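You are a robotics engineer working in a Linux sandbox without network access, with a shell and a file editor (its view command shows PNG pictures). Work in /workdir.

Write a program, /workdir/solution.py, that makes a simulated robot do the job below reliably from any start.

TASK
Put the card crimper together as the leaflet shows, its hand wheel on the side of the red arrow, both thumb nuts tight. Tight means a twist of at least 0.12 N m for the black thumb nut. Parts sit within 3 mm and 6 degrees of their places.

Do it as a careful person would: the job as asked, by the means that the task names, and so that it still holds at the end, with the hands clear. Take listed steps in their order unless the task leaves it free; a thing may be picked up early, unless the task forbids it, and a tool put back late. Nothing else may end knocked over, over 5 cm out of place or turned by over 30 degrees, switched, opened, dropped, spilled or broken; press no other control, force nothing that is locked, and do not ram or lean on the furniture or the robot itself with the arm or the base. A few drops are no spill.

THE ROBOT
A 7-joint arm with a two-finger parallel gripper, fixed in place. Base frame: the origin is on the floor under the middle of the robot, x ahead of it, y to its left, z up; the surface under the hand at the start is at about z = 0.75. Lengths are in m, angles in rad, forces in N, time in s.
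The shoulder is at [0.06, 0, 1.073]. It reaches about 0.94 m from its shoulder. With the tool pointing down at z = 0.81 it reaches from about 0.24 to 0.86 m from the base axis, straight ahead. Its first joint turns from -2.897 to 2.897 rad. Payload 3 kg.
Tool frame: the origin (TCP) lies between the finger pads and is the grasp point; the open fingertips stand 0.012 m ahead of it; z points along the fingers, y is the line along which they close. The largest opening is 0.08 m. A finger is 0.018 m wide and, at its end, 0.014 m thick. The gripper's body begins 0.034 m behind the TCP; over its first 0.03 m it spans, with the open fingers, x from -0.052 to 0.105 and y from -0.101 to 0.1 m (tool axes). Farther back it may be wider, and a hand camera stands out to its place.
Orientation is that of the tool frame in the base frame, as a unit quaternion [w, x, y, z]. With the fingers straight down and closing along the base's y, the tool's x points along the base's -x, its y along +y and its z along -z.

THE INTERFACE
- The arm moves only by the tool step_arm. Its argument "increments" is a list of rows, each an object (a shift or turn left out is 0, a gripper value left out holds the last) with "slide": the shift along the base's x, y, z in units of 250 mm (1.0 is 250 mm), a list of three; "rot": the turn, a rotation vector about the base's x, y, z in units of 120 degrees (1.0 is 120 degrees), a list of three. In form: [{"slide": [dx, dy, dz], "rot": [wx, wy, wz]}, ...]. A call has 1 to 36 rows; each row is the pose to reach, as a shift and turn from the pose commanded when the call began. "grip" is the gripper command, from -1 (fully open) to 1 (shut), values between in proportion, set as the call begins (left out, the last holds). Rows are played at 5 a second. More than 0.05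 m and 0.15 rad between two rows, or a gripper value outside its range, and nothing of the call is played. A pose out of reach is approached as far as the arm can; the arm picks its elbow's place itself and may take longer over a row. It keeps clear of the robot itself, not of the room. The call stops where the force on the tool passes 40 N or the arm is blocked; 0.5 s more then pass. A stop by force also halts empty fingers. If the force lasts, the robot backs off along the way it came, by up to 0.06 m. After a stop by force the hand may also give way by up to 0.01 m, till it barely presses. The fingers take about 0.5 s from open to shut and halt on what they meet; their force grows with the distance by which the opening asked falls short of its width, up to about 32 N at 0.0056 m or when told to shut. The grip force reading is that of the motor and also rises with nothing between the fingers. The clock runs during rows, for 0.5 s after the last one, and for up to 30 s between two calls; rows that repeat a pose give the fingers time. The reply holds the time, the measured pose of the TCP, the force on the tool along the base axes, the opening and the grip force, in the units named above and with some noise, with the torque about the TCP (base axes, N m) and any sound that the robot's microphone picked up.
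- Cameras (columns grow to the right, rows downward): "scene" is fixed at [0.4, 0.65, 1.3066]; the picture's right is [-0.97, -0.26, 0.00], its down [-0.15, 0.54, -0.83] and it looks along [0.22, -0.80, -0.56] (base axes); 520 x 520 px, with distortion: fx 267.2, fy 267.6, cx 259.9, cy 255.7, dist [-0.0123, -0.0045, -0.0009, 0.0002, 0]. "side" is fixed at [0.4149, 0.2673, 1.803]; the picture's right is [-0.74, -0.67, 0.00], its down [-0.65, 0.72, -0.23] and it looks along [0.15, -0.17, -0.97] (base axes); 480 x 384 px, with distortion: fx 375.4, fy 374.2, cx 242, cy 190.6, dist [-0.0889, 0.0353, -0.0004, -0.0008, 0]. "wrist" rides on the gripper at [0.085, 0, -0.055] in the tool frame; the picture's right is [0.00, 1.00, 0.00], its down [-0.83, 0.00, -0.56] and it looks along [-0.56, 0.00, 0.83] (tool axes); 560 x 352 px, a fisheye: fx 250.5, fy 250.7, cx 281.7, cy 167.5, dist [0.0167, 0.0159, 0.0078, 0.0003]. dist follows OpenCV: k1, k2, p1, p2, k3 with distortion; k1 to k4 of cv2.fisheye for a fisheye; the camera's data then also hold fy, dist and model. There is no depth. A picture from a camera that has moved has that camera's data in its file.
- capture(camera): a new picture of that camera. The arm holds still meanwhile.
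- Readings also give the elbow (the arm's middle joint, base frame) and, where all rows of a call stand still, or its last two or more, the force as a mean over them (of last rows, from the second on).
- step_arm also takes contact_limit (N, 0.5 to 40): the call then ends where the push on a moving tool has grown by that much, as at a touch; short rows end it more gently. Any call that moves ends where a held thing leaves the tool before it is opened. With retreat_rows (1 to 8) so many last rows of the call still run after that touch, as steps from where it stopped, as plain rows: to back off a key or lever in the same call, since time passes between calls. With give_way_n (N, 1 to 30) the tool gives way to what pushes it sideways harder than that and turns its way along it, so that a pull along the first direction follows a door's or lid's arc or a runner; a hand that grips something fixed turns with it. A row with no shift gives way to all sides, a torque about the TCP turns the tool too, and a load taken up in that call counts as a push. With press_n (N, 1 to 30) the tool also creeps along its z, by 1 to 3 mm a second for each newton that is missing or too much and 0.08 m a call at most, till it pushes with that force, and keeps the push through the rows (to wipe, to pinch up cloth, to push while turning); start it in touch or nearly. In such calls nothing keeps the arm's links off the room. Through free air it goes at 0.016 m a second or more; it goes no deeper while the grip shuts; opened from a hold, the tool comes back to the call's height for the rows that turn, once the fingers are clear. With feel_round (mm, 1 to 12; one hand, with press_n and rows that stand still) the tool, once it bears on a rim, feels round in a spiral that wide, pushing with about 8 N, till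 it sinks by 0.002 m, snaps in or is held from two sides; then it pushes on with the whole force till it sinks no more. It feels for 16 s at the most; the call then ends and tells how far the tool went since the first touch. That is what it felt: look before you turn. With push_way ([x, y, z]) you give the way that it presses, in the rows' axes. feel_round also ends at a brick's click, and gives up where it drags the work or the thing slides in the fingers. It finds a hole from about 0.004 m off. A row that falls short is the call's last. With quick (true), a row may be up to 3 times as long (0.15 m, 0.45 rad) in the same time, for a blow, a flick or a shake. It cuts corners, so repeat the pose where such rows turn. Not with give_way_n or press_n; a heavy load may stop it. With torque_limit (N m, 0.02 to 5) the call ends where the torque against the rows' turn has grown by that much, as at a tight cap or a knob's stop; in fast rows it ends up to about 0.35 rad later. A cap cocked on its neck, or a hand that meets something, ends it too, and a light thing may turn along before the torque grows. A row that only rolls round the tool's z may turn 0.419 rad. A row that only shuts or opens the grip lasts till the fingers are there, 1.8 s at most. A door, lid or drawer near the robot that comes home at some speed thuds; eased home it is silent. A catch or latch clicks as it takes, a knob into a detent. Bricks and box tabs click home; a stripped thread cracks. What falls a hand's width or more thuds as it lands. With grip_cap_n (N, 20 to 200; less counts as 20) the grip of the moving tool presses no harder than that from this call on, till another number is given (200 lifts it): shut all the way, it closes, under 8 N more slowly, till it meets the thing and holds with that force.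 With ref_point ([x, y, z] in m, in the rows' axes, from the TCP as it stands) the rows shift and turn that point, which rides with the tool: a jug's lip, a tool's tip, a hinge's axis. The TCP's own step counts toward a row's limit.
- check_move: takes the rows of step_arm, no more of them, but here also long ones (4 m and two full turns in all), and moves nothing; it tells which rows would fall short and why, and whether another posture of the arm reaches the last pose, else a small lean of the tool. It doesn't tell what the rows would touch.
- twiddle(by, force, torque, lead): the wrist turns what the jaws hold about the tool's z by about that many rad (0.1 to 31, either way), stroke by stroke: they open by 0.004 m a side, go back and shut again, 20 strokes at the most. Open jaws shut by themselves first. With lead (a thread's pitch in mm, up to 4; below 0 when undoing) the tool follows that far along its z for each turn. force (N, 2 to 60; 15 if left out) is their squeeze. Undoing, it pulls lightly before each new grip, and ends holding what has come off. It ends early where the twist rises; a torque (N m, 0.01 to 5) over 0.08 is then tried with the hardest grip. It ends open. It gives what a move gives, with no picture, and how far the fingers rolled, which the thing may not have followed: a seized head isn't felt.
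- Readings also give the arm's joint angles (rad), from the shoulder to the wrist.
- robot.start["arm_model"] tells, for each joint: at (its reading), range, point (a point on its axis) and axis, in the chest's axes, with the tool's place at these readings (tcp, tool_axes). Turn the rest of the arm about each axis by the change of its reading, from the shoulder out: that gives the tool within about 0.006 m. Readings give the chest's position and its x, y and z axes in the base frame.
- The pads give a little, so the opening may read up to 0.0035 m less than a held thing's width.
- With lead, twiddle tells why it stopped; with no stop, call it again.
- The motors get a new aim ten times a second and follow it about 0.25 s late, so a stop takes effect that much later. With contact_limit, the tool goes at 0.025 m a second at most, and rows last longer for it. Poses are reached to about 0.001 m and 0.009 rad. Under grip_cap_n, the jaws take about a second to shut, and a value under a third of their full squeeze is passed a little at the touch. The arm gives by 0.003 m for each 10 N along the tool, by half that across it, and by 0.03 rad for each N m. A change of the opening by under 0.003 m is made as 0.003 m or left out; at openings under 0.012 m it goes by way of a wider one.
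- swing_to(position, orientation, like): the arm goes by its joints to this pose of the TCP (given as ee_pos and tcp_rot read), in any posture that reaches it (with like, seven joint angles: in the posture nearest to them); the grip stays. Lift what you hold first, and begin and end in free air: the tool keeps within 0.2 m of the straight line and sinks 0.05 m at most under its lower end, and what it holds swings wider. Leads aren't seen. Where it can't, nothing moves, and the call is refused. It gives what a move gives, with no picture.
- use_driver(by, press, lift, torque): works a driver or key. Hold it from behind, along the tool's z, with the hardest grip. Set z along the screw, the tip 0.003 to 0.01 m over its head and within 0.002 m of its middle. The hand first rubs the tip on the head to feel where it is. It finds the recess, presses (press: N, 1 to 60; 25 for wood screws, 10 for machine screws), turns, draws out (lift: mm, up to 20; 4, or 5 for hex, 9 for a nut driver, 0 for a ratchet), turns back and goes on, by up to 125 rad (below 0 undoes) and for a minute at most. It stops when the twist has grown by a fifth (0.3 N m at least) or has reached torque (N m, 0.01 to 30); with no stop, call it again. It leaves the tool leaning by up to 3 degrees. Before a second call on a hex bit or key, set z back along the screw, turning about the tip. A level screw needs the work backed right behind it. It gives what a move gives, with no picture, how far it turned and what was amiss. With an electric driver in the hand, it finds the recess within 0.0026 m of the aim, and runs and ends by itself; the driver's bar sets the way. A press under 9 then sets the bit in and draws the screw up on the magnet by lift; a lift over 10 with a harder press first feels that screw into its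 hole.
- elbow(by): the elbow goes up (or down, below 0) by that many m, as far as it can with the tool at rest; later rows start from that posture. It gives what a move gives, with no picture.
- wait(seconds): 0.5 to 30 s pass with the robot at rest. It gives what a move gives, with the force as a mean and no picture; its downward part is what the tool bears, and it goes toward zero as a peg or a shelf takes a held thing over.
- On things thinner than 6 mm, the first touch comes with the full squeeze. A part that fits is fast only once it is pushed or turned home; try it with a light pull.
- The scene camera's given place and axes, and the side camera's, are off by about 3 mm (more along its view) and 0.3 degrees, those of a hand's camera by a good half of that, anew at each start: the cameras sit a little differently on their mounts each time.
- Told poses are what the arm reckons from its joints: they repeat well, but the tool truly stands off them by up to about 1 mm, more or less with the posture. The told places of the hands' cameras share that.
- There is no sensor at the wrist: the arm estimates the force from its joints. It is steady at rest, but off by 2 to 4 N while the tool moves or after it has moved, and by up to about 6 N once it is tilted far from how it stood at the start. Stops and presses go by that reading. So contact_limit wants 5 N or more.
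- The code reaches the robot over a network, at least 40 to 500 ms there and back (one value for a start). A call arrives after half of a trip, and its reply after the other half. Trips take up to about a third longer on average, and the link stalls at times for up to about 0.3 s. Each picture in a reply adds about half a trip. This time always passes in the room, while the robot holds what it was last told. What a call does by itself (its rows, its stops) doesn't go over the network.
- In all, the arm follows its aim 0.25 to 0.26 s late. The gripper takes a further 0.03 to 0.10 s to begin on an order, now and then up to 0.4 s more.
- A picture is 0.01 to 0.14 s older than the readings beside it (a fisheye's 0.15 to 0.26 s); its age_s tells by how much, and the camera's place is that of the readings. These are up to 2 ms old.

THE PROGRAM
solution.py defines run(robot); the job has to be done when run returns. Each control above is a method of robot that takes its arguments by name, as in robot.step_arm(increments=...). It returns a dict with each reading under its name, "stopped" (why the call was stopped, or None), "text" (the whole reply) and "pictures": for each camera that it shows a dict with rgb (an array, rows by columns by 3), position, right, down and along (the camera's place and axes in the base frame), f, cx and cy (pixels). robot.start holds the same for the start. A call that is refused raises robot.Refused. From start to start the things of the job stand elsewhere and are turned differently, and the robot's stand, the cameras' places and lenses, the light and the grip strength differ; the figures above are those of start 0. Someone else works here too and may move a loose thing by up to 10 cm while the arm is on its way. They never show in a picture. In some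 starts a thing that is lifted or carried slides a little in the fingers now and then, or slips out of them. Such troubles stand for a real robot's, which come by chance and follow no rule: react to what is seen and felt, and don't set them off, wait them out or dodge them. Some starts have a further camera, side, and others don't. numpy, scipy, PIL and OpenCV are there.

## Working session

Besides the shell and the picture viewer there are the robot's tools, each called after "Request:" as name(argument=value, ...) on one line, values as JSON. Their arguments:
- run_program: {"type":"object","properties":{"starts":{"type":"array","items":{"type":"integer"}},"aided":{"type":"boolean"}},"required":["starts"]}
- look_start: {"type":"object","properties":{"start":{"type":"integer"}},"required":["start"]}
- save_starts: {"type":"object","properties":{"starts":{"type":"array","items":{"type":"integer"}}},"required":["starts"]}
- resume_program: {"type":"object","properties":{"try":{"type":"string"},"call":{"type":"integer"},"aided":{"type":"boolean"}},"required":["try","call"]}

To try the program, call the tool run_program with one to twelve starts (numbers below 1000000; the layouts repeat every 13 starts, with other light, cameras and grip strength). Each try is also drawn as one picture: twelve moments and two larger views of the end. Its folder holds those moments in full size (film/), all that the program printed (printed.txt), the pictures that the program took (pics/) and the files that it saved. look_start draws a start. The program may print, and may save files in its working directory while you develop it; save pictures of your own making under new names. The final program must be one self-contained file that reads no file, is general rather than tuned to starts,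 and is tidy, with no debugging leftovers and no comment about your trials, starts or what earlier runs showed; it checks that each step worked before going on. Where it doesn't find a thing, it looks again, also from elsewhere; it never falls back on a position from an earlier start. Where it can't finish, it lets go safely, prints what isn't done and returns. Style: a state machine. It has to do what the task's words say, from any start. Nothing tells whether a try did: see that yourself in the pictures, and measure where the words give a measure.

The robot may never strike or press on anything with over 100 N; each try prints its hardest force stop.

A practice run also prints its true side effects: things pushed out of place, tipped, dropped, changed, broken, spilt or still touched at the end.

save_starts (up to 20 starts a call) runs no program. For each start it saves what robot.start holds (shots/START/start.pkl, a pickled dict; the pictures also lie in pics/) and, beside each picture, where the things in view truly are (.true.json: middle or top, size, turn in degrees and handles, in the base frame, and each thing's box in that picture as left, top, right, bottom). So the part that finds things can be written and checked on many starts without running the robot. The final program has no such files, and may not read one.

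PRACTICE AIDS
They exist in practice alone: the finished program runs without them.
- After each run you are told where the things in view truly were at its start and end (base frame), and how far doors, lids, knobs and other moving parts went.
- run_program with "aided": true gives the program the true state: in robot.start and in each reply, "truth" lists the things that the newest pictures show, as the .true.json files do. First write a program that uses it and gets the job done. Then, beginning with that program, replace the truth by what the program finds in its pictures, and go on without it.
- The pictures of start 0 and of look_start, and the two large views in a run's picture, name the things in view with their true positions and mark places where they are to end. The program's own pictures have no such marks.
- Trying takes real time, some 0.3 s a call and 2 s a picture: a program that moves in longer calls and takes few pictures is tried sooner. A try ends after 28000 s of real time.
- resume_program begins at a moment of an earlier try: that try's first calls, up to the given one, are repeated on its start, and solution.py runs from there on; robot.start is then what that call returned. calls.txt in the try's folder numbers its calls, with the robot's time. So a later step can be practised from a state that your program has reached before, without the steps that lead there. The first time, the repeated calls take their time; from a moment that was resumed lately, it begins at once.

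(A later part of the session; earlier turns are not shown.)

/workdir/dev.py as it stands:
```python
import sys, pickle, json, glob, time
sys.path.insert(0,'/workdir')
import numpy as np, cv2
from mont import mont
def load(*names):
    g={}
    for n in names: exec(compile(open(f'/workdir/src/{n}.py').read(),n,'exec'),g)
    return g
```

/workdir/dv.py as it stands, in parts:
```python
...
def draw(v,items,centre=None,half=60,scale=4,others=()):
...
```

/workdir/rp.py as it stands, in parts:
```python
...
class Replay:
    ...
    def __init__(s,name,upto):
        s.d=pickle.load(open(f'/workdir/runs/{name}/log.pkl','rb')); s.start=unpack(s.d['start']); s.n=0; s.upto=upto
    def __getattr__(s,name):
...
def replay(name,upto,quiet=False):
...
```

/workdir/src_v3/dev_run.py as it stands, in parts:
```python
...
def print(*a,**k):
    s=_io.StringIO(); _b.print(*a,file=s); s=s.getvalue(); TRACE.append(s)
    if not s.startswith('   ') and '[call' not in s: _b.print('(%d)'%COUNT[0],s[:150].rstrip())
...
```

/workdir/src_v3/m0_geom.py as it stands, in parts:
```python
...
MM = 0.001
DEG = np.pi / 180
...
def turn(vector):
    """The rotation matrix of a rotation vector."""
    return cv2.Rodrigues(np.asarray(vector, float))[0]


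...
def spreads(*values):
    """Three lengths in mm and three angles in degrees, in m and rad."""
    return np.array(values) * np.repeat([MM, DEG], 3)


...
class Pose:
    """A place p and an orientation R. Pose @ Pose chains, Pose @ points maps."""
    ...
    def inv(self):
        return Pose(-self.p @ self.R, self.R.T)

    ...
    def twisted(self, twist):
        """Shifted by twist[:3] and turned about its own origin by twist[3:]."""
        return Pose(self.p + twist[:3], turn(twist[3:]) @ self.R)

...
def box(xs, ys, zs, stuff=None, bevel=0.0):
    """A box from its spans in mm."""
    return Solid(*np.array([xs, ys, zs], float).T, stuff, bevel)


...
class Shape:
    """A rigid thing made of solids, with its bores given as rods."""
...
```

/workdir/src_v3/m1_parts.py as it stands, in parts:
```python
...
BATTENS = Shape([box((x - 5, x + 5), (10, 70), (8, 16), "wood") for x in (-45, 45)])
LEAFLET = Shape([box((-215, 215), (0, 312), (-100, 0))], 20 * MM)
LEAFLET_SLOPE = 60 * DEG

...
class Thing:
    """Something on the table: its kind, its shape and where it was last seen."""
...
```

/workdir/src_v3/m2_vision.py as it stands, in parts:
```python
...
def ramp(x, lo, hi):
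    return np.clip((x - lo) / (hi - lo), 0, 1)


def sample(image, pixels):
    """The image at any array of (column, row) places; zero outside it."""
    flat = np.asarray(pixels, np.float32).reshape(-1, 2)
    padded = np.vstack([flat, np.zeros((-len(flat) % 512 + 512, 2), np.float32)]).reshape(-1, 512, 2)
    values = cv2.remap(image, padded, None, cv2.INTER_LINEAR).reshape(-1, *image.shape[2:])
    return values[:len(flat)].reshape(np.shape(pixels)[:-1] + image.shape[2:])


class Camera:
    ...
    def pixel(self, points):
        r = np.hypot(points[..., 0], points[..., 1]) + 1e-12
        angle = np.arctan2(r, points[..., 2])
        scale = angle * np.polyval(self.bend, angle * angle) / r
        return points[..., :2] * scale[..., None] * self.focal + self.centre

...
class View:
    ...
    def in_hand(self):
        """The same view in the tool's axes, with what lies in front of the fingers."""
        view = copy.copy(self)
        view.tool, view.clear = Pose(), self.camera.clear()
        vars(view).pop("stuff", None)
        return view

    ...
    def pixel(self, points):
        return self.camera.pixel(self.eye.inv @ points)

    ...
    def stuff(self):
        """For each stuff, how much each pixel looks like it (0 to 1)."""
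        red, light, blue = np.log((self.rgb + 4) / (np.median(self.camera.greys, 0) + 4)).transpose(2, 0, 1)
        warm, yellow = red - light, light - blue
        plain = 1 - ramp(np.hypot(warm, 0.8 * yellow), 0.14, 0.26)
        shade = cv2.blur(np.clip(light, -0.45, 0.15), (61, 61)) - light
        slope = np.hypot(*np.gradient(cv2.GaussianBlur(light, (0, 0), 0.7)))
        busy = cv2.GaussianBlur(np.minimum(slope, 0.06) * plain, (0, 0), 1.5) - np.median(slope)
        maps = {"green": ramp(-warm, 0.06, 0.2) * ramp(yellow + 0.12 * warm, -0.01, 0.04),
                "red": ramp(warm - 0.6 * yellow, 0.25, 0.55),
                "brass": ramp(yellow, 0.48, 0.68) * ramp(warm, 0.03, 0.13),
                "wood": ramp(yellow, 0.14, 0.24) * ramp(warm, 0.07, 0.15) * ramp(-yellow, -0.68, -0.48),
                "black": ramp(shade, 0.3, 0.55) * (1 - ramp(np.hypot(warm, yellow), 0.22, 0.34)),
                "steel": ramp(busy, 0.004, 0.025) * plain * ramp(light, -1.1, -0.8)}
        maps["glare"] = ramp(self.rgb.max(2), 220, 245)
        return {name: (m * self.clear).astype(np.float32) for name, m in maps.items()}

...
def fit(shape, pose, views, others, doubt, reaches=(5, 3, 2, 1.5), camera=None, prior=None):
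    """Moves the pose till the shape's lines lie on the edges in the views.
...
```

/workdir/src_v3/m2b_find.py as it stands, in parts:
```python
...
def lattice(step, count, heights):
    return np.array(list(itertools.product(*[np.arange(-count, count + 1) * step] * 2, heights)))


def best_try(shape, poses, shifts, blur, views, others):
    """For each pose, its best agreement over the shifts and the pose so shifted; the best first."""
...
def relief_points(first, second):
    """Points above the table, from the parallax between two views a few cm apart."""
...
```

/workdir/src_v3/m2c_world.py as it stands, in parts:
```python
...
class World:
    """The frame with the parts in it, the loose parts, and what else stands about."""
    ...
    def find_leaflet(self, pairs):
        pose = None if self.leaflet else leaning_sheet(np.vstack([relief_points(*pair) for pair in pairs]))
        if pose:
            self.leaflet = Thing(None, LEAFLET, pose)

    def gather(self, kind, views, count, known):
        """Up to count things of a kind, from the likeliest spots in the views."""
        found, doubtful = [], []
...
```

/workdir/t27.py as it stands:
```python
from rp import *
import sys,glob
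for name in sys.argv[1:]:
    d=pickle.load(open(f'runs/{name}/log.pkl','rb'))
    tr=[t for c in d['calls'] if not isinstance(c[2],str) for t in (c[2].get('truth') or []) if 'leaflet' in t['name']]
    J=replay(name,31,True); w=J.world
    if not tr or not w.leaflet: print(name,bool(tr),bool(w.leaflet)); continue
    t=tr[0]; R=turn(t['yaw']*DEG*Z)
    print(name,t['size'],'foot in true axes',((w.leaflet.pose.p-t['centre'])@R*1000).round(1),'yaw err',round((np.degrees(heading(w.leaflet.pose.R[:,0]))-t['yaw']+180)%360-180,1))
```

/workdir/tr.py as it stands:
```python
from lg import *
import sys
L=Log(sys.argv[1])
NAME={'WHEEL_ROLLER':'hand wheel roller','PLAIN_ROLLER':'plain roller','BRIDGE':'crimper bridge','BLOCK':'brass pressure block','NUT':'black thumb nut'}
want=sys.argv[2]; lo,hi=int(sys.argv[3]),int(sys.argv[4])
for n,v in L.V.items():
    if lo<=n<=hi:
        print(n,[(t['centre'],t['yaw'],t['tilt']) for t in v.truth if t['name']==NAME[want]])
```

View /workdir/v/a.png

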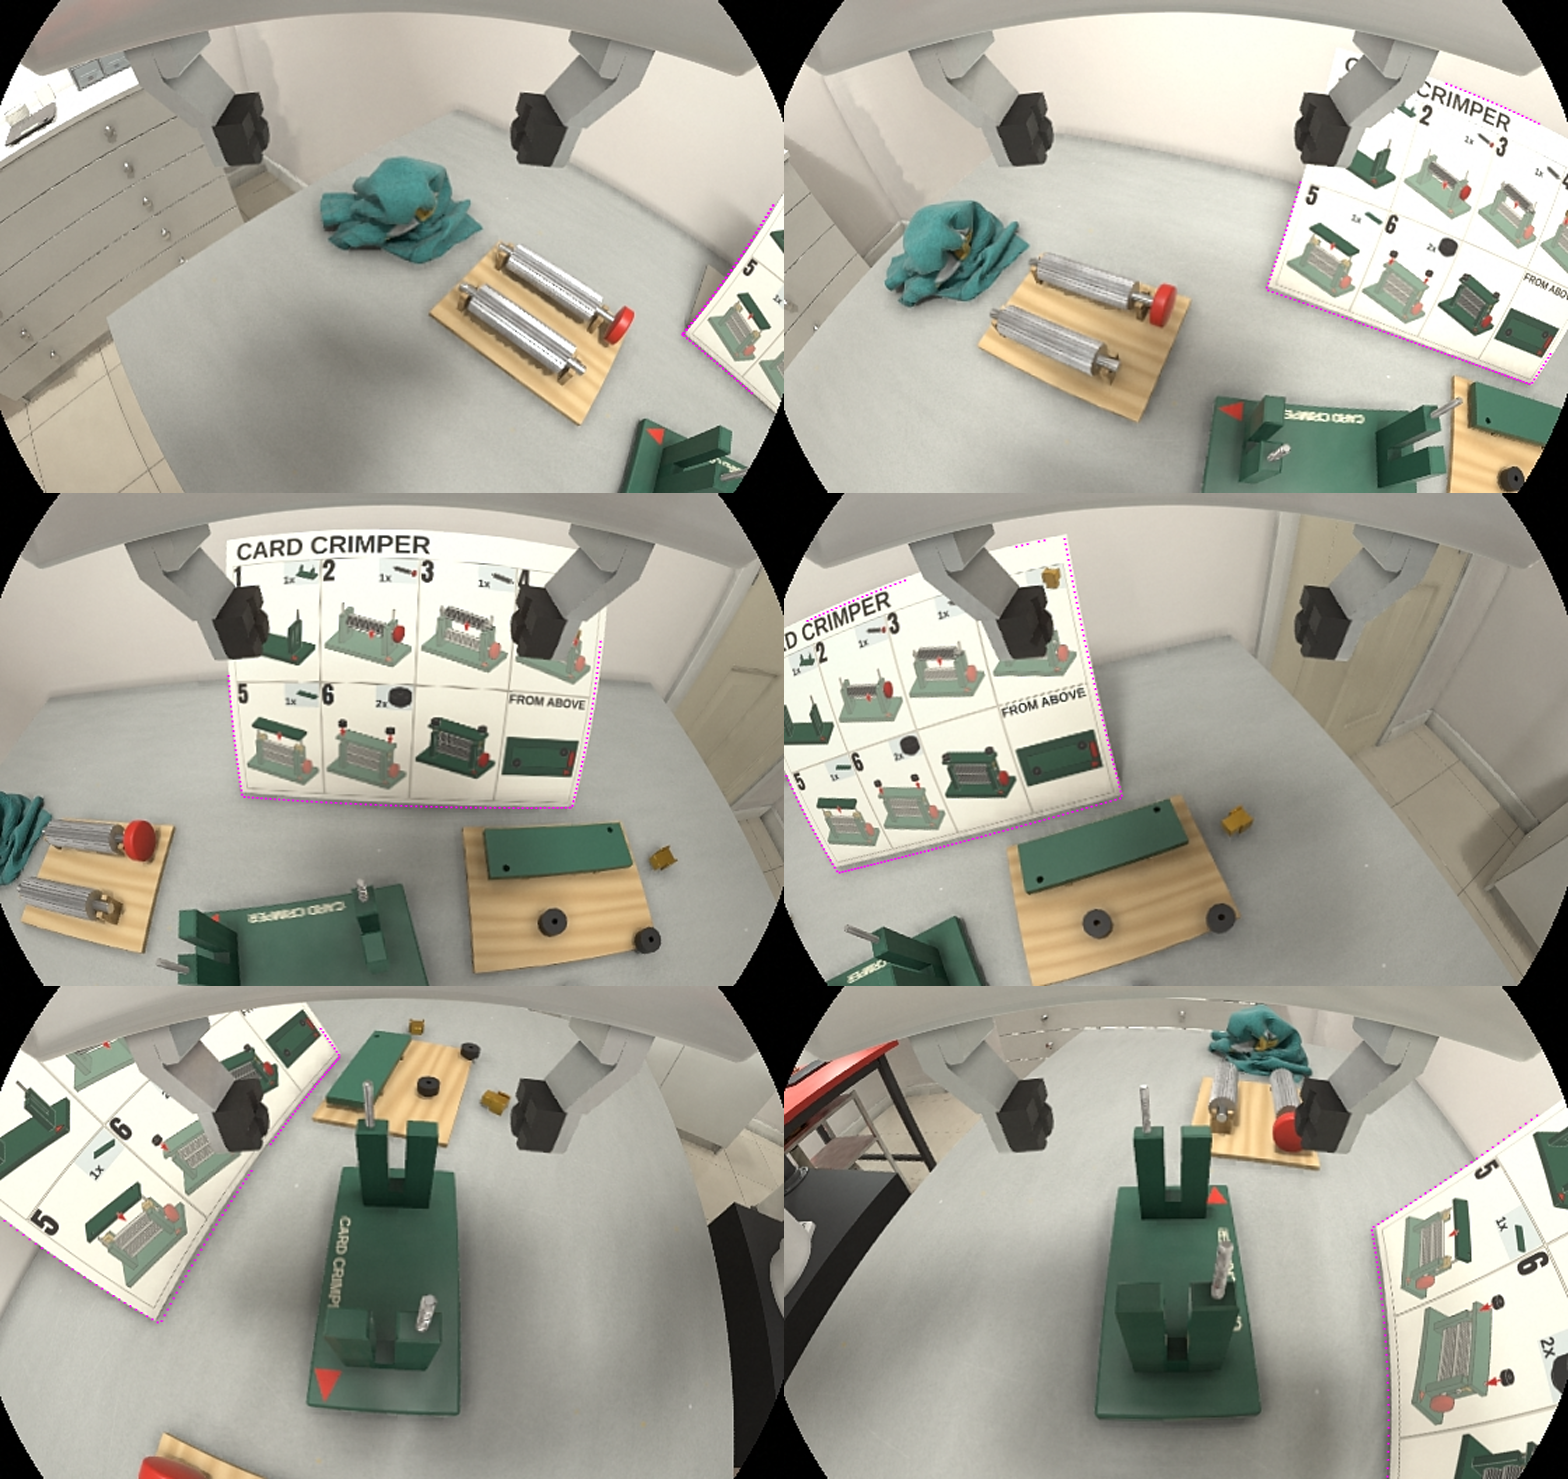

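```bash
cd /workdir && python3 - <<'EOF'
def sub(f,a,b,n=1):
    s=open(f).read(); assert s.count(a)>=1,(f,a); open(f,'w').write(s.replace(a,b) if n==0 else s.replace(a,b,n))
sub('src/m1_parts.py','''LEAFLET = Shape([box((-215, 215), (0, 312), (-100, 0))], 20 * MM)
''','''SHEET = Shape([box((-210, 210), (2, 303), (-0.5, 0), "paper")], 10 * MM)
LEAFLET = Shape([box((-213, 213), (0, 308), (-100, 1))], 20 * MM)
''')
sub('src/m2_vision.py','''        maps["glare"] = ramp(self.rgb.max(2), 220, 245)
''','''        maps["paper"] = ramp(light, -0.1, 0.4)
        maps["glare"] = ramp(self.rgb.max(2), 220, 245)
''')
sub('src/m2c_world.py','''        if pose:
            self.leaflet = Thing(None, LEAFLET, pose)
''','''        if pose:
            views, turns = [pair[0] for pair in pairs], [np.r_[0, 0, 0, k * 1.5 * DEG * Z] for k in range(-3, 4)]
            pose = best_try(SHEET, map(pose.twisted, turns), lattice(3 * MM, 10, [0]), 2 * MM, views, [])[0][1]
            self.leaflet = Thing(None, LEAFLET, fit(SHEET, pose, views, [], spreads(5, 5, 0.3, 0.1, 0.1, 2), (3, 2, 1.5))[0])
''')
EOF
(OMP_NUM_THREADS=1 python3 t27.py 019_start10{0,1,2,3,4,5} 018_start{2,7,8,9} > o1.txt 2>&1 &  OMP_NUM_THREADS=1 python3 t27.py 019_start1{06,07,08,09,10,11} 018_start1{0,1,2} > o2.txt 2>&1; wait); cat o1.txt o2.txt
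```

```text
019_start100 [0.42, 0.193, 0.265] foot in true axes [   4.9  -99.1 -132.3] yaw err 0.4
019_start101 [0.42, 0.193, 0.265] foot in true axes [   1.1  -94.6 -132.4] yaw err -0.1
019_start102 [0.42, 0.193, 0.265] foot in true axes [   2.   -95.1 -132.2] yaw err -0.4
019_start103 [0.42, 0.193, 0.265] foot in true axes [  -6.4  -82.8 -133. ] yaw err -0.5
019_start104 [0.42, 0.193, 0.265] foot in true axes [  -2.5  -94.8 -132.7] yaw err 0.7
019_start105 [0.42, 0.193, 0.265] foot in true axes [   1.3  -93.9 -132.8] yaw err 0.2
018_start2 [0.42, 0.193, 0.265] foot in true axes [   1.1  -97.8 -132.4] yaw err 0.6
018_start7 [0.42, 0.193, 0.265] foot in true axes [  -1.3  -86.5 -133.2] yaw err -0.2
018_start8 [0.42, 0.193, 0.265] foot in true axes [  -4.1  -86.4 -132.8] yaw err -0.2
018_start9 [0.42, 0.193, 0.265] foot in true axes [  -0.4  -98.1 -132.9] yaw err 0.3
019_start106 [0.42, 0.193, 0.265] foot in true axes [   2.3  -95.3 -133.3] yaw err 0.4
019_start107 [0.42, 0.193, 0.265] foot in true axes [   1.5  -95.  -133.4] yaw err 0.3
019_start108 [0.42, 0.193, 0.265] foot in true axes [   8.   -85.6 -132.9] yaw err -0.7
019_start109 [0.42, 0.193, 0.265] foot in true axes [  -1.   -98.9 -133.4] yaw err 0.4
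019_start110 [0.42, 0.193, 0.265] foot in true axes [   1.6  -97.7 -132.3] yaw err -0.3
019_start111 [0.42, 0.193, 0.265] foot in true axes [   0.6  -95.7 -133.3] yaw err 0.6
018_start10 [0.42, 0.193, 0.265] foot in true axes [   2.7  -94.4 -132.7] yaw err -0.1
018_start11 [0.42, 0.193, 0.265] foot in true axes [   1.7  -97.9 -132.2] yaw err -0.2
018_start12 [0.42, 0.193, 0.265] foot in true axes [   2.8  -96.  -132.6] yaw err -0.3
```

```bash
cd /workdir && cat > t28.py <<'EOF'
from rp import *
import sys
rows=[]
for name in sys.argv[1:]:
    J=replay(name,31,True); w=J.world
    rows.append(np.hstack([draw(J.V[n],[(SHEET,w.leaflet.pose)],None,scale=1.4) for n in list(J.V)[8:12:2]]))
cv2.imwrite('v/a.png',np.vstack(rows))
EOF
OMP_NUM_THREADS=1 python3 t28.py 019_start103 018_start7 019_start108
```

```text
(no output)
```

View /workdir/v/a.png

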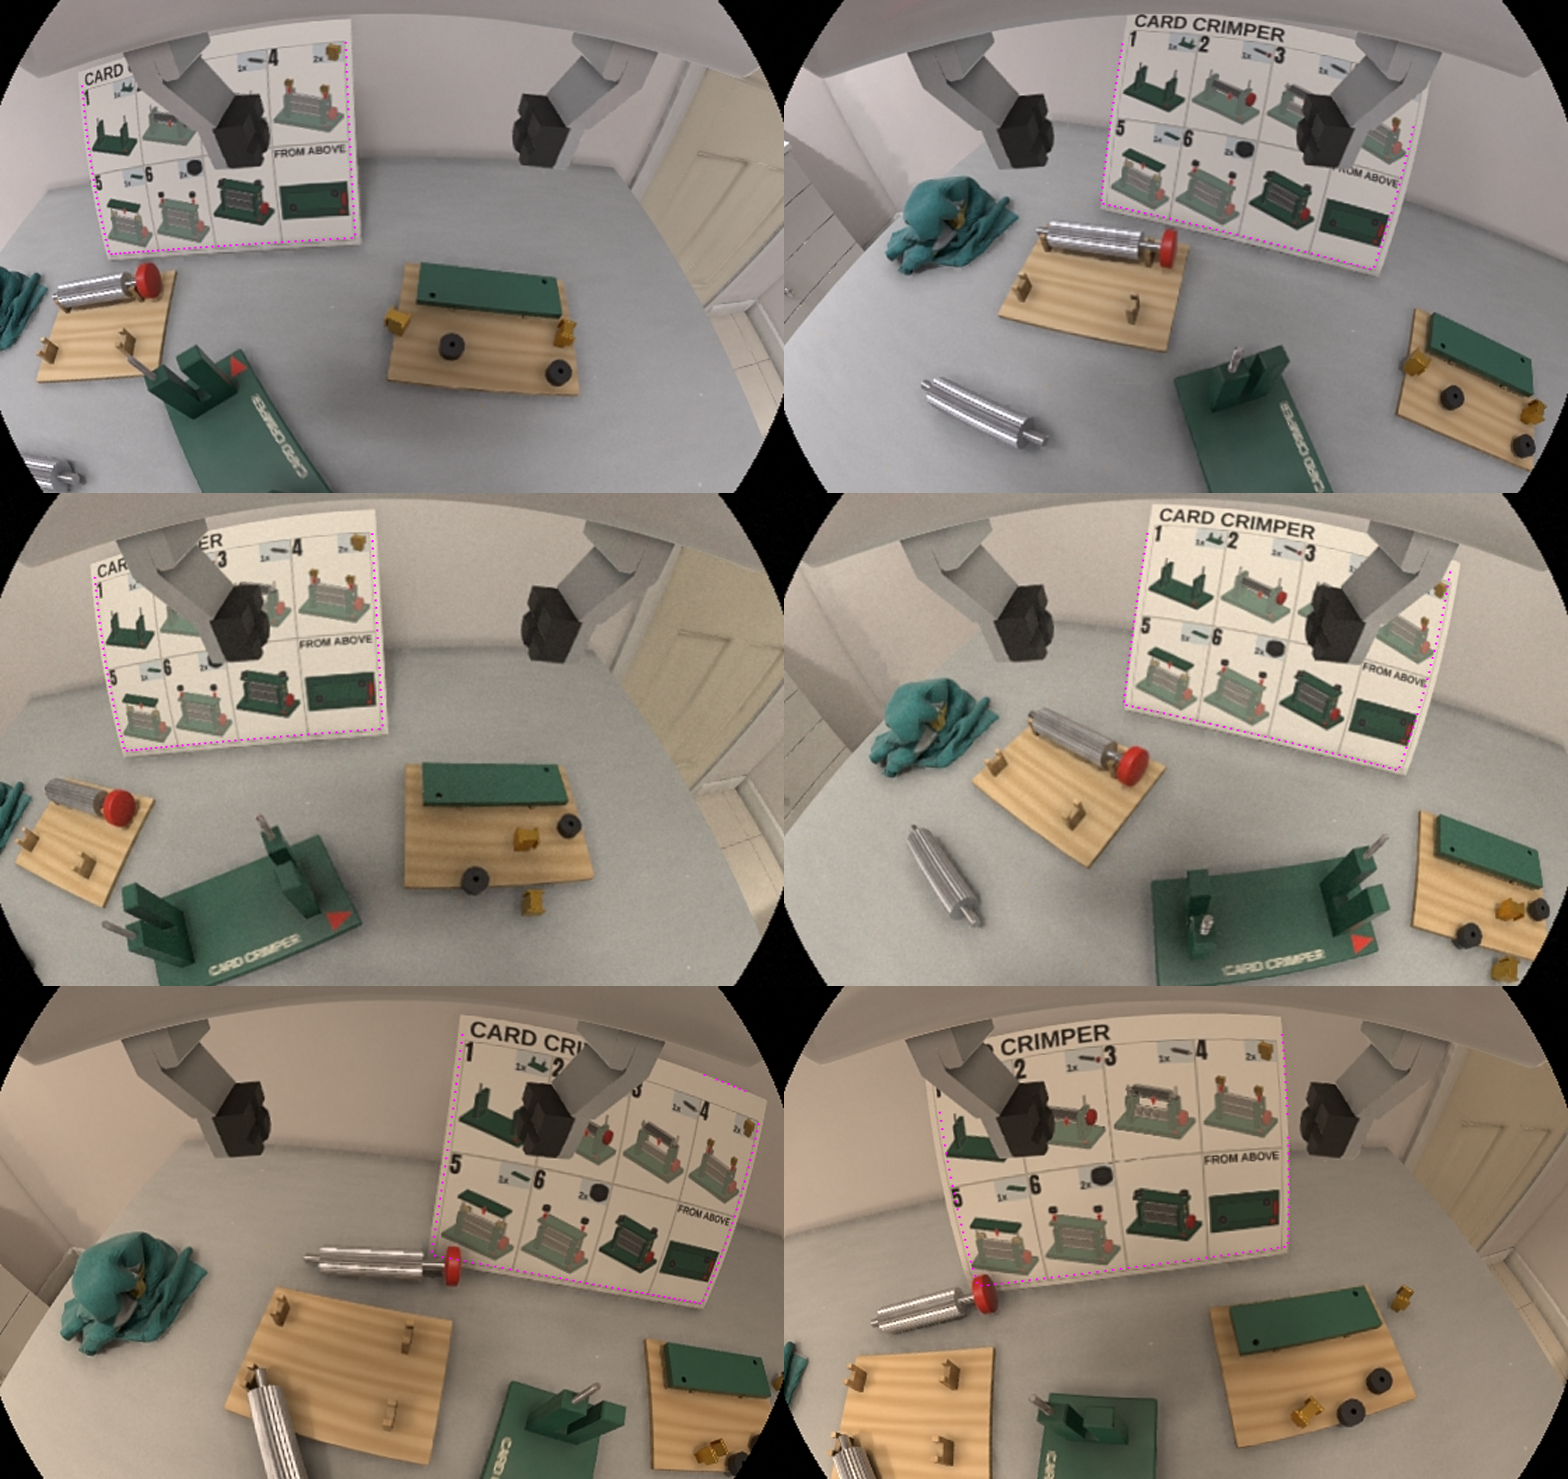

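```bash
cd /workdir && python3 - <<'EOF'
def sub(f,a,b,n=1):
    s=open(f).read(); assert s.count(a)>=1,(f,a); open(f,'w').write(s.replace(a,b) if n==0 else s.replace(a,b,n))
sub('src/m2_vision.py','''ramp(light, -0.1, 0.4)''','''ramp(cv2.morphologyEx(light, cv2.MORPH_CLOSE, np.ones((5, 5))), 0, 0.25)''')
sub('src/m2c_world.py','''(3, 2, 1.5))[0])''','''(2, 1.5))[0])''')
EOF
(OMP_NUM_THREADS=1 python3 t27.py 019_start10{0,1,2,3,4,5} 018_start{2,7,8,9} 015_start{1,3,4} > o1.txt 2>&1 &  OMP_NUM_THREADS=1 python3 t27.py 019_start1{06,07,08,09,10,11} 018_start1{0,1,2} 014_start{0,6} 017_start5 > o2.txt 2>&1; wait); cat o1.txt o2.txt
```

```text
019_start100 [0.42, 0.193, 0.265] foot in true axes [   5.   -98.2 -132.4] yaw err 0.8
019_start101 [0.42, 0.193, 0.265] foot in true axes [   2.8  -81.9 -132.7] yaw err -0.0
019_start102 [0.42, 0.193, 0.265] foot in true axes [   2.   -95.1 -132.2] yaw err -0.4
019_start103 [0.42, 0.193, 0.265] foot in true axes [  -6.5  -82.7 -133. ] yaw err -0.5
019_start104 [0.42, 0.193, 0.265] foot in true axes [  -3.2  -94.1 -132.9] yaw err 0.9
019_start105 [0.42, 0.193, 0.265] foot in true axes [   1.3  -93.9 -132.8] yaw err 0.2
018_start2 [0.42, 0.193, 0.265] foot in true axes [  -4.6  -85.7 -133. ] yaw err 2.0
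018_start7 [0.42, 0.193, 0.265] foot in true axes [  -1.6  -85.9 -133.2] yaw err -0.3
018_start8 [0.42, 0.193, 0.265] foot in true axes [  -6.3  -86.2 -132.8] yaw err 1.7
018_start9 [0.42, 0.193, 0.265] foot in true axes [  -0.4  -98.  -132.9] yaw err 0.3
015_start1 [0.42, 0.193, 0.265] foot in true axes [   4.3  -92.7 -133.1] yaw err -0.6
015_start3 [0.42, 0.193, 0.265] foot in true axes [   2.4  -97.4 -132.7] yaw err 0.3
015_start4 [0.42, 0.193, 0.265] foot in true axes [   7.6  -84.8 -133. ] yaw err -1.1
019_start106 [0.42, 0.193, 0.265] foot in true axes [  -0.2  -84.8 -133. ] yaw err 0.6
019_start107 [0.42, 0.193, 0.265] foot in true axes [   1.4  -95.1 -133.4] yaw err 0.3
019_start108 [0.42, 0.193, 0.265] foot in true axes [   8.1  -85.4 -133. ] yaw err -0.7
019_start109 [0.42, 0.193, 0.265] foot in true axes [  -1.   -98.7 -133.3] yaw err 0.4
019_start110 [0.42, 0.193, 0.265] foot in true axes [   1.6  -97.3 -132.4] yaw err -0.4
019_start111 [0.42, 0.193, 0.265] foot in true axes [   0.4  -95.7 -133.2] yaw err 0.6
018_start10 [0.42, 0.193, 0.265] foot in true axes [   2.8  -94.2 -132.8] yaw err -0.2
018_start11 [0.42, 0.193, 0.265] foot in true axes [   1.6  -97.8 -132.2] yaw err -0.2
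018_start12 [0.42, 0.193, 0.265] foot in true axes [  -3.1  -81.1 -133. ] yaw err 0.4
014_start0 [0.42, 0.193, 0.265] foot in true axes [   3.   -98.4 -132.3] yaw err 0.2
014_start6 [0.42, 0.193, 0.265] foot in true axes [   6.5  -84.2 -132.7] yaw err -0.5
017_start5 [0.42, 0.193, 0.265] foot in true axes [  -0.8  -84.2 -133. ] yaw err 0.6
```

```bash
cd /workdir && cat > t29.py <<'EOF'
from rp import *
import sys,glob
for name in sys.argv[1:]:
    d=pickle.load(open(f'runs/{name}/log.pkl','rb'))
    t=[t for c in d['calls'] if not isinstance(c[2],str) for t in (c[2].get('truth') or []) if 'leaflet' in t['name']][0]
    World.find_leaflet=lambda s,p:None
    J=replay(name,31,True); w=J.world
    R=turn(t['yaw']*DEG*Z)
    pose=Pose(np.array(t['centre'])+R@[0,-0.0965,-0.133],R@turn(60*DEG*X))
    out=[]
    for pair in J.pairs:
        p=pose.inv@relief_points(*pair)
        p=p[(abs(p[:,0])<0.21)&(p[:,1]>0)&(p[:,1]<0.3)&(abs(p[:,2])<0.04)]
        if len(p)>5: out.append('%d: %.1f±%.1f'%(len(p),np.median(p[:,2])*1000,np.median(abs(p[:,2]-np.median(p[:,2])))*1480))
    print(name,out)
EOF
(OMP_NUM_THREADS=1 python3 t29.py 019_start10{0,1,2,3,4,5} 018_start{2,7,8,9}  > o1.txt 2>&1 &  OMP_NUM_THREADS=1 python3 t29.py 019_start1{06,07,08,09,10,11} 018_start1{0,1,2}  > o2.txt 2>&1; wait); cat o1.txt o2.txt
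```

```text
019_start100 ['194: 3.9±2.9', '162: 6.6±4.5', '143: 3.5±3.7']
019_start101 ['96: 8.4±10.1', '206: 2.5±2.1', '167: 0.9±5.0', '31: -1.1±19.5']
019_start102 ['69: 3.7±5.7', '48: 2.1±4.1', '41: -2.9±9.3']
019_start103 ['79: 21.8±6.8', '72: -4.9±5.6', '137: -8.5±3.0', '112: -17.1±7.2']
019_start104 ['58: 4.3±5.4', '149: 5.3±5.4', '182: 2.1±2.6', '114: -6.0±6.2']
019_start105 ['60: 10.3±3.8', '81: 20.4±9.4', '23: 13.5±8.6', '61: 4.7±9.3']
018_start2 ['174: 3.5±3.8', '204: 6.4±3.8', '11: -4.1±22.1']
018_start7 ['88: 7.9±6.3', '100: 4.3±4.6', '147: -0.8±2.5', '123: 4.9±7.0']
018_start8 ['113: 10.8±5.0', '184: 6.6±3.7', '139: 3.4±3.9', '104: 6.0±4.7']
018_start9 ['6: -3.4±13.0', '42: 4.8±4.6', '63: -0.4±3.6', '148: 0.7±3.4']
019_start106 ['101: 0.9±4.7', '210: 0.2±3.3', '79: -2.0±6.1', '121: -0.1±4.6']
019_start107 ['147: -1.2±4.4', '203: -1.4±3.2', '58: 4.5±10.2', '65: -7.2±5.4']
019_start108 ['67: 3.1±5.4', '187: 3.3±4.2', '47: -6.4±4.9', '130: 5.1±4.2']
019_start109 ['17: 1.2±5.7', '128: 1.0±3.1', '191: 2.4±2.1', '110: 1.0±4.5']
019_start110 ['11: -1.5±5.5', '164: -1.2±4.2', '75: 0.7±5.4', '94: -1.3±5.3']
019_start111 ['9: -31.4±5.3', '146: -4.6±4.4', '7: 2.6±3.9', '91: 2.8±10.0']
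018_start10 ['20: 15.5±14.8', '146: 3.4±4.3', '65: 6.2±6.6', '142: 5.7±5.0']
018_start11 ['23: -0.7±6.0', '163: 1.1±3.2', '224: 2.7±2.6']
018_start12 ['23: -6.7±14.0', '122: -5.1±6.1', '75: 0.3±12.6', '23: -24.0±14.6']
```

```bash
cd /workdir && python3 - <<'EOF'
def sub(f,a,b,n=1):
    s=open(f).read(); assert s.count(a)>=1,(f,a); open(f,'w').write(s.replace(a,b) if n==0 else s.replace(a,b,n))
sub('src/m1_parts.py','''SHEET = Shape([box((-210, 210), (2, 303), (-0.5, 0), "paper")], 10 * MM)
''','')
sub('src/m2_vision.py','''cv2.MORPH_CLOSE, np.ones((5, 5))), 0, 0.25)''','''cv2.MORPH_CLOSE, np.ones((5, 5))), -0.3, 0.6)''')
sub('src/m2c_world.py','''            views, turns = [pair[0] for pair in pairs], [np.r_[0, 0, 0, k * 1.5 * DEG * Z] for k in range(-3, 4)]
            pose = best_try(SHEET, map(pose.twisted, turns), lattice(3 * MM, 10, [0]), 2 * MM, views, [])[0][1]
            self.leaflet = Thing(None, LEAFLET, fit(SHEET, pose, views, [], spreads(5, 5, 0.3, 0.1, 0.1, 2), (2, 1.5))[0])
''','''            self.leaflet = Thing(None, LEAFLET, sheet_by_border(pose, [pair[0] for pair in pairs]))
''')
open('src/m2b_find.py','a').write('''

def sheet_by_border(pose, views):
    """The sheet's pose near the given one at which it is brightest against what lies round it."""
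    corners = np.array([(-210, 303, 0), (-210, 2, 0), (210, 2, 0), (210, 303, 0)]) * MM
    border = np.vstack([np.linspace(a, b, 25) for a, b in zip(corners, corners[1:])])
    outward = np.repeat([-X, -Y, X], 25, axis=0)
    for step in (4 * MM, 1 * MM):
        poses = [pose.twisted(np.r_[shift, k * step * 5 * Z]) for shift in lattice(step, 8, [0]) for k in range(-4, 5)]
        rims = [np.array([p @ (border + side * (step + 2 * MM) * outward) for p in poses]) for side in (-1, 1)]
        contrast = 0
        for view in views:
            inner, outer = (sample(view.stuff["paper"], view.pixel(rim)) for rim in rims)
            contrast += np.sum(np.clip(inner - outer, -0.3, 0.3) * (sample(view.clear, view.pixel(rims[1])) > 0.99), 1)
        pose = poses[np.argmax(contrast)]
    return pose
''')
EOF
(time OMP_NUM_THREADS=1 python3 t27.py 019_start10{0,1,2,3,4,5} 018_start{2,7,8,9} 015_start{1,3,4} > o1.txt 2>&1 &  OMP_NUM_THREADS=1 python3 t27.py 019_start1{06,07,08,09,10,11} 018_start1{0,1,2} 014_start{0,6} 017_start5 > o2.txt 2>&1; wait); cat o1.txt o2.txt
```

```text
019_start100 [0.42, 0.193, 0.265] foot in true axes [   5.2  -98.2 -133. ] yaw err 0.1
019_start101 [0.42, 0.193, 0.265] foot in true axes [   0.8  -93.9 -133. ] yaw err -0.3
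019_start102 [0.42, 0.193, 0.265] foot in true axes [   1.5  -94.6 -133. ] yaw err -0.6
019_start103 [0.42, 0.193, 0.265] foot in true axes [  -0.8  -94.8 -133. ] yaw err -0.5
019_start104 [0.42, 0.193, 0.265] foot in true axes [  -1.2  -95.5 -133. ] yaw err 1.0
019_start105 [0.42, 0.193, 0.265] foot in true axes [   1.8  -92.7 -133. ] yaw err 0.4
018_start2 [0.42, 0.193, 0.265] foot in true axes [   0.8  -97.4 -133. ] yaw err 0.4
018_start7 [0.42, 0.193, 0.265] foot in true axes [   4.4  -97.7 -133. ] yaw err 0.1
018_start8 [0.42, 0.193, 0.265] foot in true axes [   2.1  -97.5 -133. ] yaw err -0.3
018_start9 [0.42, 0.193, 0.265] foot in true axes [  -0.4  -97.  -133. ] yaw err 0.4
015_start1 [0.42, 0.193, 0.265] foot in true axes [   2.3  -92.3 -133. ] yaw err -0.5
015_start3 [0.42, 0.193, 0.265] foot in true axes [   3.   -95.3 -133. ] yaw err 0.2
015_start4 [0.42, 0.193, 0.265] foot in true axes [   3.2  -95.2 -133. ] yaw err -1.1
019_start106 [0.42, 0.193, 0.265] foot in true axes [   1.6  -94.5 -133. ] yaw err 0.2
019_start107 [0.42, 0.193, 0.265] foot in true axes [   1.4  -94.1 -133. ] yaw err 0.3
019_start108 [0.42, 0.193, 0.265] foot in true axes [   4.   -95.3 -133. ] yaw err -1.0
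019_start109 [0.42, 0.193, 0.265] foot in true axes [  -1.6  -98.7 -133. ] yaw err 0.2
019_start110 [0.42, 0.193, 0.265] foot in true axes [   1.9  -96.3 -133. ] yaw err -0.4
019_start111 [0.42, 0.193, 0.265] foot in true axes [  -0.3  -94.6 -133. ] yaw err 0.2
018_start10 [0.42, 0.193, 0.265] foot in true axes [   1.6  -93.6 -133. ] yaw err -0.4
018_start11 [0.42, 0.193, 0.265] foot in true axes [   1.1  -97.4 -133. ] yaw err -0.4
018_start12 [0.42, 0.193, 0.265] foot in true axes [   2.7  -94.8 -133. ] yaw err -0.1
014_start0 [0.42, 0.193, 0.265] foot in true axes [   3.2  -96.9 -133. ] yaw err 0.6
014_start6 [0.42, 0.193, 0.265] foot in true axes [   2.3  -95.  -133. ] yaw err -0.3
017_start5 [0.42, 0.193, 0.265] foot in true axes [   3.5  -94.9 -133. ] yaw err -0.1
real	0m46.:00s
user	0m44.105s
sys	0m2.397s
```

```bash
cd /workdir && grep -n -B12 -A16 -m1 "askew" runs/019_start103/trace.txt | cut -c1-170; python3 tr.py 019_start103 NUT 322 372; echo; grep -n -A75 -m1 "examine bridge" runs/019_start108/trace.txt | cut -c1-170; python3 tr.py 019_start108 BRIDGE 160 320
```

```text
199-   over [0.73, 0.68]
200-   verify 0.73 [0.06 0.46 0.59] 1.9
201-CHOOSE [call 315, t 773, cpu 133] 
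202-EXAMINE [call 315, t 773, cpu 133] 
203-   examine thumb nut 0.72 [666.11 281.93 766.32] [-0.  0.  1.]
204-   plan 0.0 False [0. 0. 7.] [ 0.  0. -1.] 0.043 [0.39 0.39 0.88]
205-PICK [call 321, t 784, cpu 135] [ 0.55  0.69 -0.12  1.67  0.03  0.86 -0.7 ]
206-   last look 0.83 [ 0.03 -0.25  0.14  0.27  4.64  0.  ]
207-   gap 0.026 [-2.8 -1.4  1.9]
208-ALIGN [call 328, t 799, cpu 135] [ 0.18  0.76  0.29  1.71 -0.29  0.72 -2.53]
209-   hold 1 [0.38 0.42 0.21] [-4.32 -0.16  2.97 -7.23 68.65  0.32]
210-   hold 0 [0.4  0.33 0.14] [-0.04  0.06  0.03 -0.48 -0.3   0.04]
211:align: the thumb nut sits askew in the fingers
212-RECOVER [call 332, t 805, cpu 136] 
213-ALIGN [call 334, t 808, cpu 136] [ 0.5  -0.17  0.37  2.63  0.09  0.66 -1.69]
214-   hold 0 [0.38 0.32 0.15] [-0.02  0.    0.03  0.32 -0.36 -0.01]
215-align: the thumb nut sits askew in the fingers
216-RECOVER [call 336, t 810, cpu 136] 
217-ALIGN [call 338, t 812, cpu 136] [ 0.51 -0.16  0.33  2.63  0.2   0.68 -1.8 ]
218-   hold 0 [0.39 0.32 0.15] [-0.04  0.    0.03 -0.22 -0.25  0.02]
219-align: the thumb nut sits askew in the fingers
220-RECOVER [call 340, t 814, cpu 137] 
221-SET_DOWN [call 342, t 817, cpu 137] 
222-RECOVER [call 347, t 827, cpu 137] 
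223-OVERVIEW [call 349, t 832, cpu 137] 
224-   frame 0.64 True [-2.09  0.23 -0.67  1.15  4.48  1.69]
225-CALIBRATE [call 366, t 853, cpu 138] 
226-   found 0.6918081 0.6649003385329978 mount [ 0.88  0.52 -0.64 -1.68 -0.72 -0.64]
227-    thumb nut 0.81 [669.93 282.09 762.64]
323 [([0.371, 0.53, 0.885], 35.0, 0), ([0.666, 0.282, 0.766], 71.0, 0)]
330 [([0.371, 0.53, 0.885], 35.0, 0), ([0.442, 0.454, 0.907], 30.0, 3)]
332 [([0.371, 0.53, 0.885], 35.0, 0), ([0.338, 0.319, 0.907], 29.0, 3)]
336 [([0.371, 0.53, 0.885], 35.0, 0), ([0.341, 0.317, 0.91], 29.0, 6)]
340 [([0.371, 0.53, 0.885], 35.0, 0), ([0.341, 0.317, 0.91], 29.0, 6)]
352 [([0.371, 0.53, 0.885], 35.0, 0), ([0.668, 0.282, 0.766], 67.0, 0)]
354 [([0.371, 0.53, 0.885], 35.0, 0), ([0.668, 0.282, 0.766], 67.0, 0)]
356 [([0.371, 0.53, 0.885], 35.0, 0), ([0.668, 0.282, 0.766], 67.0, 0)]
358 [([0.371, 0.53, 0.885], 35.0, 0), ([0.668, 0.282, 0.766], 67.0, 0)]
360 [([0.371, 0.53, 0.885], 35.0, 0), ([0.668, 0.282, 0.766], 67.0, 0)]
362 [([0.371, 0.53, 0.885], 35.0, 0), ([0.668, 0.282, 0.766], 67.0, 0)]
364 [([0.371, 0.53, 0.885], 35.0, 0), ([0.668, 0.282, 0.766], 67.0, 0)]
366 [([0.371, 0.53, 0.885], 35.0, 0), ([0.668, 0.282, 0.766], 67.0, 0)]
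370 [([0.371, 0.53, 0.885], 35.0, 0), ([0.668, 0.282, 0.766], 67.0, 0)]
372 [([0.371, 0.53, 0.885], 35.0, 0), ([0.668, 0.282, 0.766], 67.0, 0)]

103:   examine bridge 0.81 [ 709.63 -250.33  770.75] [-0.  0.  1.]
104-   plan 0.01 False [0. 0. 3.] [ 0.  0. -1.] 0.07200000000000001 [0.56 0.01 0.87]
105-PICK [call 167, t 359, cpu 65] [-0.43  0.62  0.06  1.62 -0.12  0.96 -0.64]
106-   last look 0.85 [ 0.42 -0.44  0.28  4.08  0.37  1.77]
107-   gap 0.0558 [ 0.3 -1.5  0.9]
108-ALIGN [call 174, t 374, cpu 65] [-0.16  0.83 -0.25  1.57  0.26  0.79  1.12]
109-   hold 1 [0.19 0.33 0.1 ] [-0.1   0.04  2.74 -9.48 60.04 -3.39]
110-align: the bridge sits askew in the fingers
111-RECOVER [call 177, t 386, cpu 65] 
112-ALIGN [call 179, t 390, cpu 65] [-0.78  0.05  0.63  2.4  -0.04  0.71 -3.07]
113-   hold 1 [0.21 0.32 0.15] [ -0.23   0.13   3.22 -28.49  44.36  -0.17]
114-align: the bridge sits askew in the fingers
115-RECOVER [call 181, t 391, cpu 66] 
116-ALIGN [call 183, t 395, cpu 66] [-0.78  0.04  0.62  2.4  -0.03  0.71 -3.08]
117-   hold 1 [0.22 0.31 0.11] [ -0.25   0.13   3.17 -34.31  40.19  -0.04]
118-align: the bridge sits askew in the fingers
119-RECOVER [call 185, t 396, cpu 66] 
120-SET_DOWN [call 187, t 400, cpu 66] 
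121-RECOVER [call 193, t 419, cpu 66] 
122-SWEEP [call 195, t 425, cpu 66] 
123-   frame 0.73 True [-0.62  0.06  1.67 -0.23  1.85 -1.94]
124-OVERVIEW [call 208, t 444, cpu 67] 
125-CALIBRATE [call 225, t 464, cpu 68] 
126-   found 0.784158 0.7290832076270948 mount [-1.11  1.8   0.18 -0.56  0.44 -1.08]
127-    bridge 0.84 [ 710.09 -249.96  769.88]
128-    thumb nut 0.79 [ 616.14 -302.23  765.45]
129-    thumb nut 0.86 [ 595.05 -254.55  765.66]
130-    board 0.64 [667.37 215.02 749.2 ]
131-    board 0.78 [ 669.49 -247.51  749.68]
132-   fittings [0.18 0.74 0.12 0.17]
133-   fittings [0.08 0.09 0.03 1.62]
134-HAUL [call 234, t 482, cpu 82] 
135-CHOOSE [call 234, t 482, cpu 82] 
136-EXAMINE [call 234, t 482, cpu 82] 
137-   examine bridge 0.8 [ 710.32 -249.96  770.74] [-0. -0.  1.]
138-   plan 0.0 False [0. 0. 3.] [ 0.  0. -1.] 0.07200000000000001 [0.57 0.01 0.87]
139-PICK [call 240, t 509, cpu 85] [-0.34  0.62 -0.04  1.62 -0.04  0.96 -0.69]
140-   last look 0.85 [ 0.84 -0.47  0.24  4.39  0.75 -2.55]
141-   gap 0.0558 [-0.5 -0.4  2.9]
142-ALIGN [call 247, t 525, cpu 85] [-0.09  0.84 -0.33  1.56  0.34  0.8   1.08]
143-   hold 0 [0.22 0.19 0.13] [-0.88  0.19  0.06 -1.72 -1.98 -1.69]
144-align: the bridge sits askew in the fingers
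145-RECOVER [call 250, t 537, cpu 85] 
146-ALIGN [call 252, t 540, cpu 85] [-0.61  0.04  0.46  2.39 -0.03  0.71 -3.08]
147-   hold 0 [0.22 0.19 0.14] [-0.88  0.17  0.12 -1.73 -0.57 -2.78]
148-align: the bridge sits askew in the fingers
149-RECOVER [call 254, t 542, cpu 86] 
150-ALIGN [call 256, t 546, cpu 86] [-0.61  0.04  0.45  2.39 -0.02  0.72 -3.09]
151-   hold 0 [0.21 0.19 0.12] [-0.86  0.2   0.16 -1.63 -2.04  2.41]
152-align: the bridge sits askew in the fingers
153-RECOVER [call 258, t 547, cpu 86] 
154-SET_DOWN [call 260, t 550, cpu 86] 
155-   [262 step_arm] stopped in row 17: the held thing left the tool; the commanded pose is now the measured one [] {'wrist_force': [-0.2, 0.5, 3.6], 'ft_torque': [-0.05
156-set_down: stopped in row 17: the held thing left the tool; the commanded pose is now the measured one
157-RECOVER [call 262, t 561, cpu 86] 
158-VERIFY [call 265, t 569, cpu 86] 
159-   frame 0.74 True [-0.19 -0.27 -0.67 -0.32 -0.8  -0.31]
160-   over [0.21, 0.22]
161-   verify 0.22 [-0.17  1.3  -2.15] 19.8
162-verify: the bridge is not at its seat
163-RECOVER [call 270, t 578, cpu 87] 
164-OVERVIEW [call 271, t 580, cpu 87] 
165-   frame 0.69 True [-0.11  0.03  0.36  0.08  0.56  2.89]
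166-CALIBRATE [call 288, t 600, cpu 88] 
167-   found 0.71756184 0.6566436928092002 mount [-1.11  1.8   0.18 -0.56  0.44 -1.08]
168-    bridge 0.82 [ 695.83 -228.47  770.91]
169-    thumb nut 0.82 [ 616.32 -302.23  765.1 ]
170-    thumb nut 0.85 [ 595.06 -254.63  766.01]
171-    board 0.61 [667.26 214.93 749.36]
172-    board 0.74 [ 669.63 -247.38  749.24]
173-   fittings [0.19 0.73 0.12 0.17]
174-   fittings [0.07 0.05 0.08 0.62]
175-HAUL [call 297, t 619, cpu 101] 
176-CHOOSE [call 297, t 619, cpu 101] 
177-EXAMINE [call 297, t 619, cpu 101] 
178-   examine bridge 0.85 [ 696.74 -228.32  770.42] [-0.  0.  1.]
160 [([0.71, -0.249, 0.771], -94.0, 0)]
162 [([0.71, -0.249, 0.771], -94.0, 0)]
165 [([0.71, -0.249, 0.771], -94.0, 0)]
167 [([0.71, -0.249, 0.771], -94.0, 0)]
169 [([0.71, -0.249, 0.771], -94.0, 0)]
177 [([0.549, -0.076, 0.907], 169.0, 0)]
181 [([0.548, -0.077, 0.907], 169.0, 0)]
185 [([0.548, -0.076, 0.907], 169.0, 0)]
198 [([0.711, -0.249, 0.771], -94.0, 0)]
200 [([0.711, -0.249, 0.771], -94.0, 0)]
202 [([0.711, -0.249, 0.771], -94.0, 0)]
204 [([0.711, -0.249, 0.771], -94.0, 0)]
206 [([0.711, -0.249, 0.771], -94.0, 0)]
208 [([0.711, -0.249, 0.771], -94.0, 0)]
211 [([0.711, -0.249, 0.771], -94.0, 0)]
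213 [([0.711, -0.249, 0.771], -94.0, 0)]
215 [([0.711, -0.249, 0.771], -94.0, 0)]
217 [([0.711, -0.249, 0.771], -94.0, 0)]
219 [([0.711, -0.249, 0.771], -94.0, 0)]
221 [([0.711, -0.249, 0.771], -94.0, 0)]
223 [([0.711, -0.249, 0.771], -94.0, 0)]
225 [([0.711, -0.249, 0.771], -94.0, 0)]
228 [([0.711, -0.249, 0.771], -94.0, 0)]
230 [([0.711, -0.249, 0.771], -94.0, 0)]
232 [([0.711, -0.249, 0.771], -94.0, 0)]
234 [([0.711, -0.249, 0.771], -94.0, 0)]
238 [([0.711, -0.249, 0.771], -94.0, 0)]
240 [([0.711, -0.249, 0.771], -94.0, 0)]
242 [([0.711, -0.249, 0.771], -94.0, 0)]
250 [([0.549, -0.076, 0.901], 169.0, 0)]
254 [([0.548, -0.077, 0.901], 169.0, 0)]
258 [([0.549, -0.076, 0.901], 169.0, 0)]
268 [([0.697, -0.228, 0.771], -65.0, 0)]
270 [([0.697, -0.228, 0.771], -65.0, 0)]
274 [([0.697, -0.228, 0.771], -65.0, 0)]
276 [([0.697, -0.228, 0.771], -65.0, 0)]
278 [([0.697, -0.228, 0.771], -65.0, 0)]
280 [([0.697, -0.228, 0.771], -65.0, 0)]
282 [([0.697, -0.228, 0.771], -65.0, 0)]
284 [([0.697, -0.228, 0.771], -65.0, 0)]
286 [([0.697, -0.228, 0.771], -65.0, 0)]
288 [([0.697, -0.228, 0.771], -65.0, 0)]
291 [([0.697, -0.228, 0.771], -65.0, 0)]
293 [([0.697, -0.228, 0.771], -65.0, 0)]
295 [([0.697, -0.228, 0.771], -65.0, 0)]
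297 [([0.697, -0.228, 0.771], -65.0, 0)]
301 [([0.697, -0.228, 0.771], -65.0, 0)]
303 [([0.697, -0.228, 0.771], -65.0, 0)]
305 [([0.697, -0.228, 0.771], -65.0, 0)]
317 [([0.696, -0.226, 0.771], -63.0, 0)]
319 [([0.696, -0.226, 0.771], -63.0, 0)]
```

```bash
cd /workdir && cat > t30.py <<'EOF'
from rp import *
import sys
ims=[]
for name,upto,ns in (('019_start108',178,(177,)),('019_start108',251,(250,)),('019_start103',333,(330,332))):
    J=replay(name,upto,True)
    for n in ns:
        v=J.V[n].in_hand()
        ims.append(draw(v,[(J.part.shape,J.held)],(0,0,0) if J.part.kind.small else (0.02,0,0),(60,40) if J.part.kind.small else (180,120),6 if J.part.kind.small else 2))
        if not J.part.kind.small: ims.append(cv2.resize(cv2.cvtColor((v.stuff['green']*255).astype(np.uint8),cv2.COLOR_GRAY2BGR)[::-1,::-1],(720,480)))
cv2.imwrite('v/a.png',np.vstack([np.hstack(ims[k:k+2]) for k in (0,2,4)]))
EOF
OMP_NUM_THREADS=1 python3 t30.py
```

```text
(no output)
```

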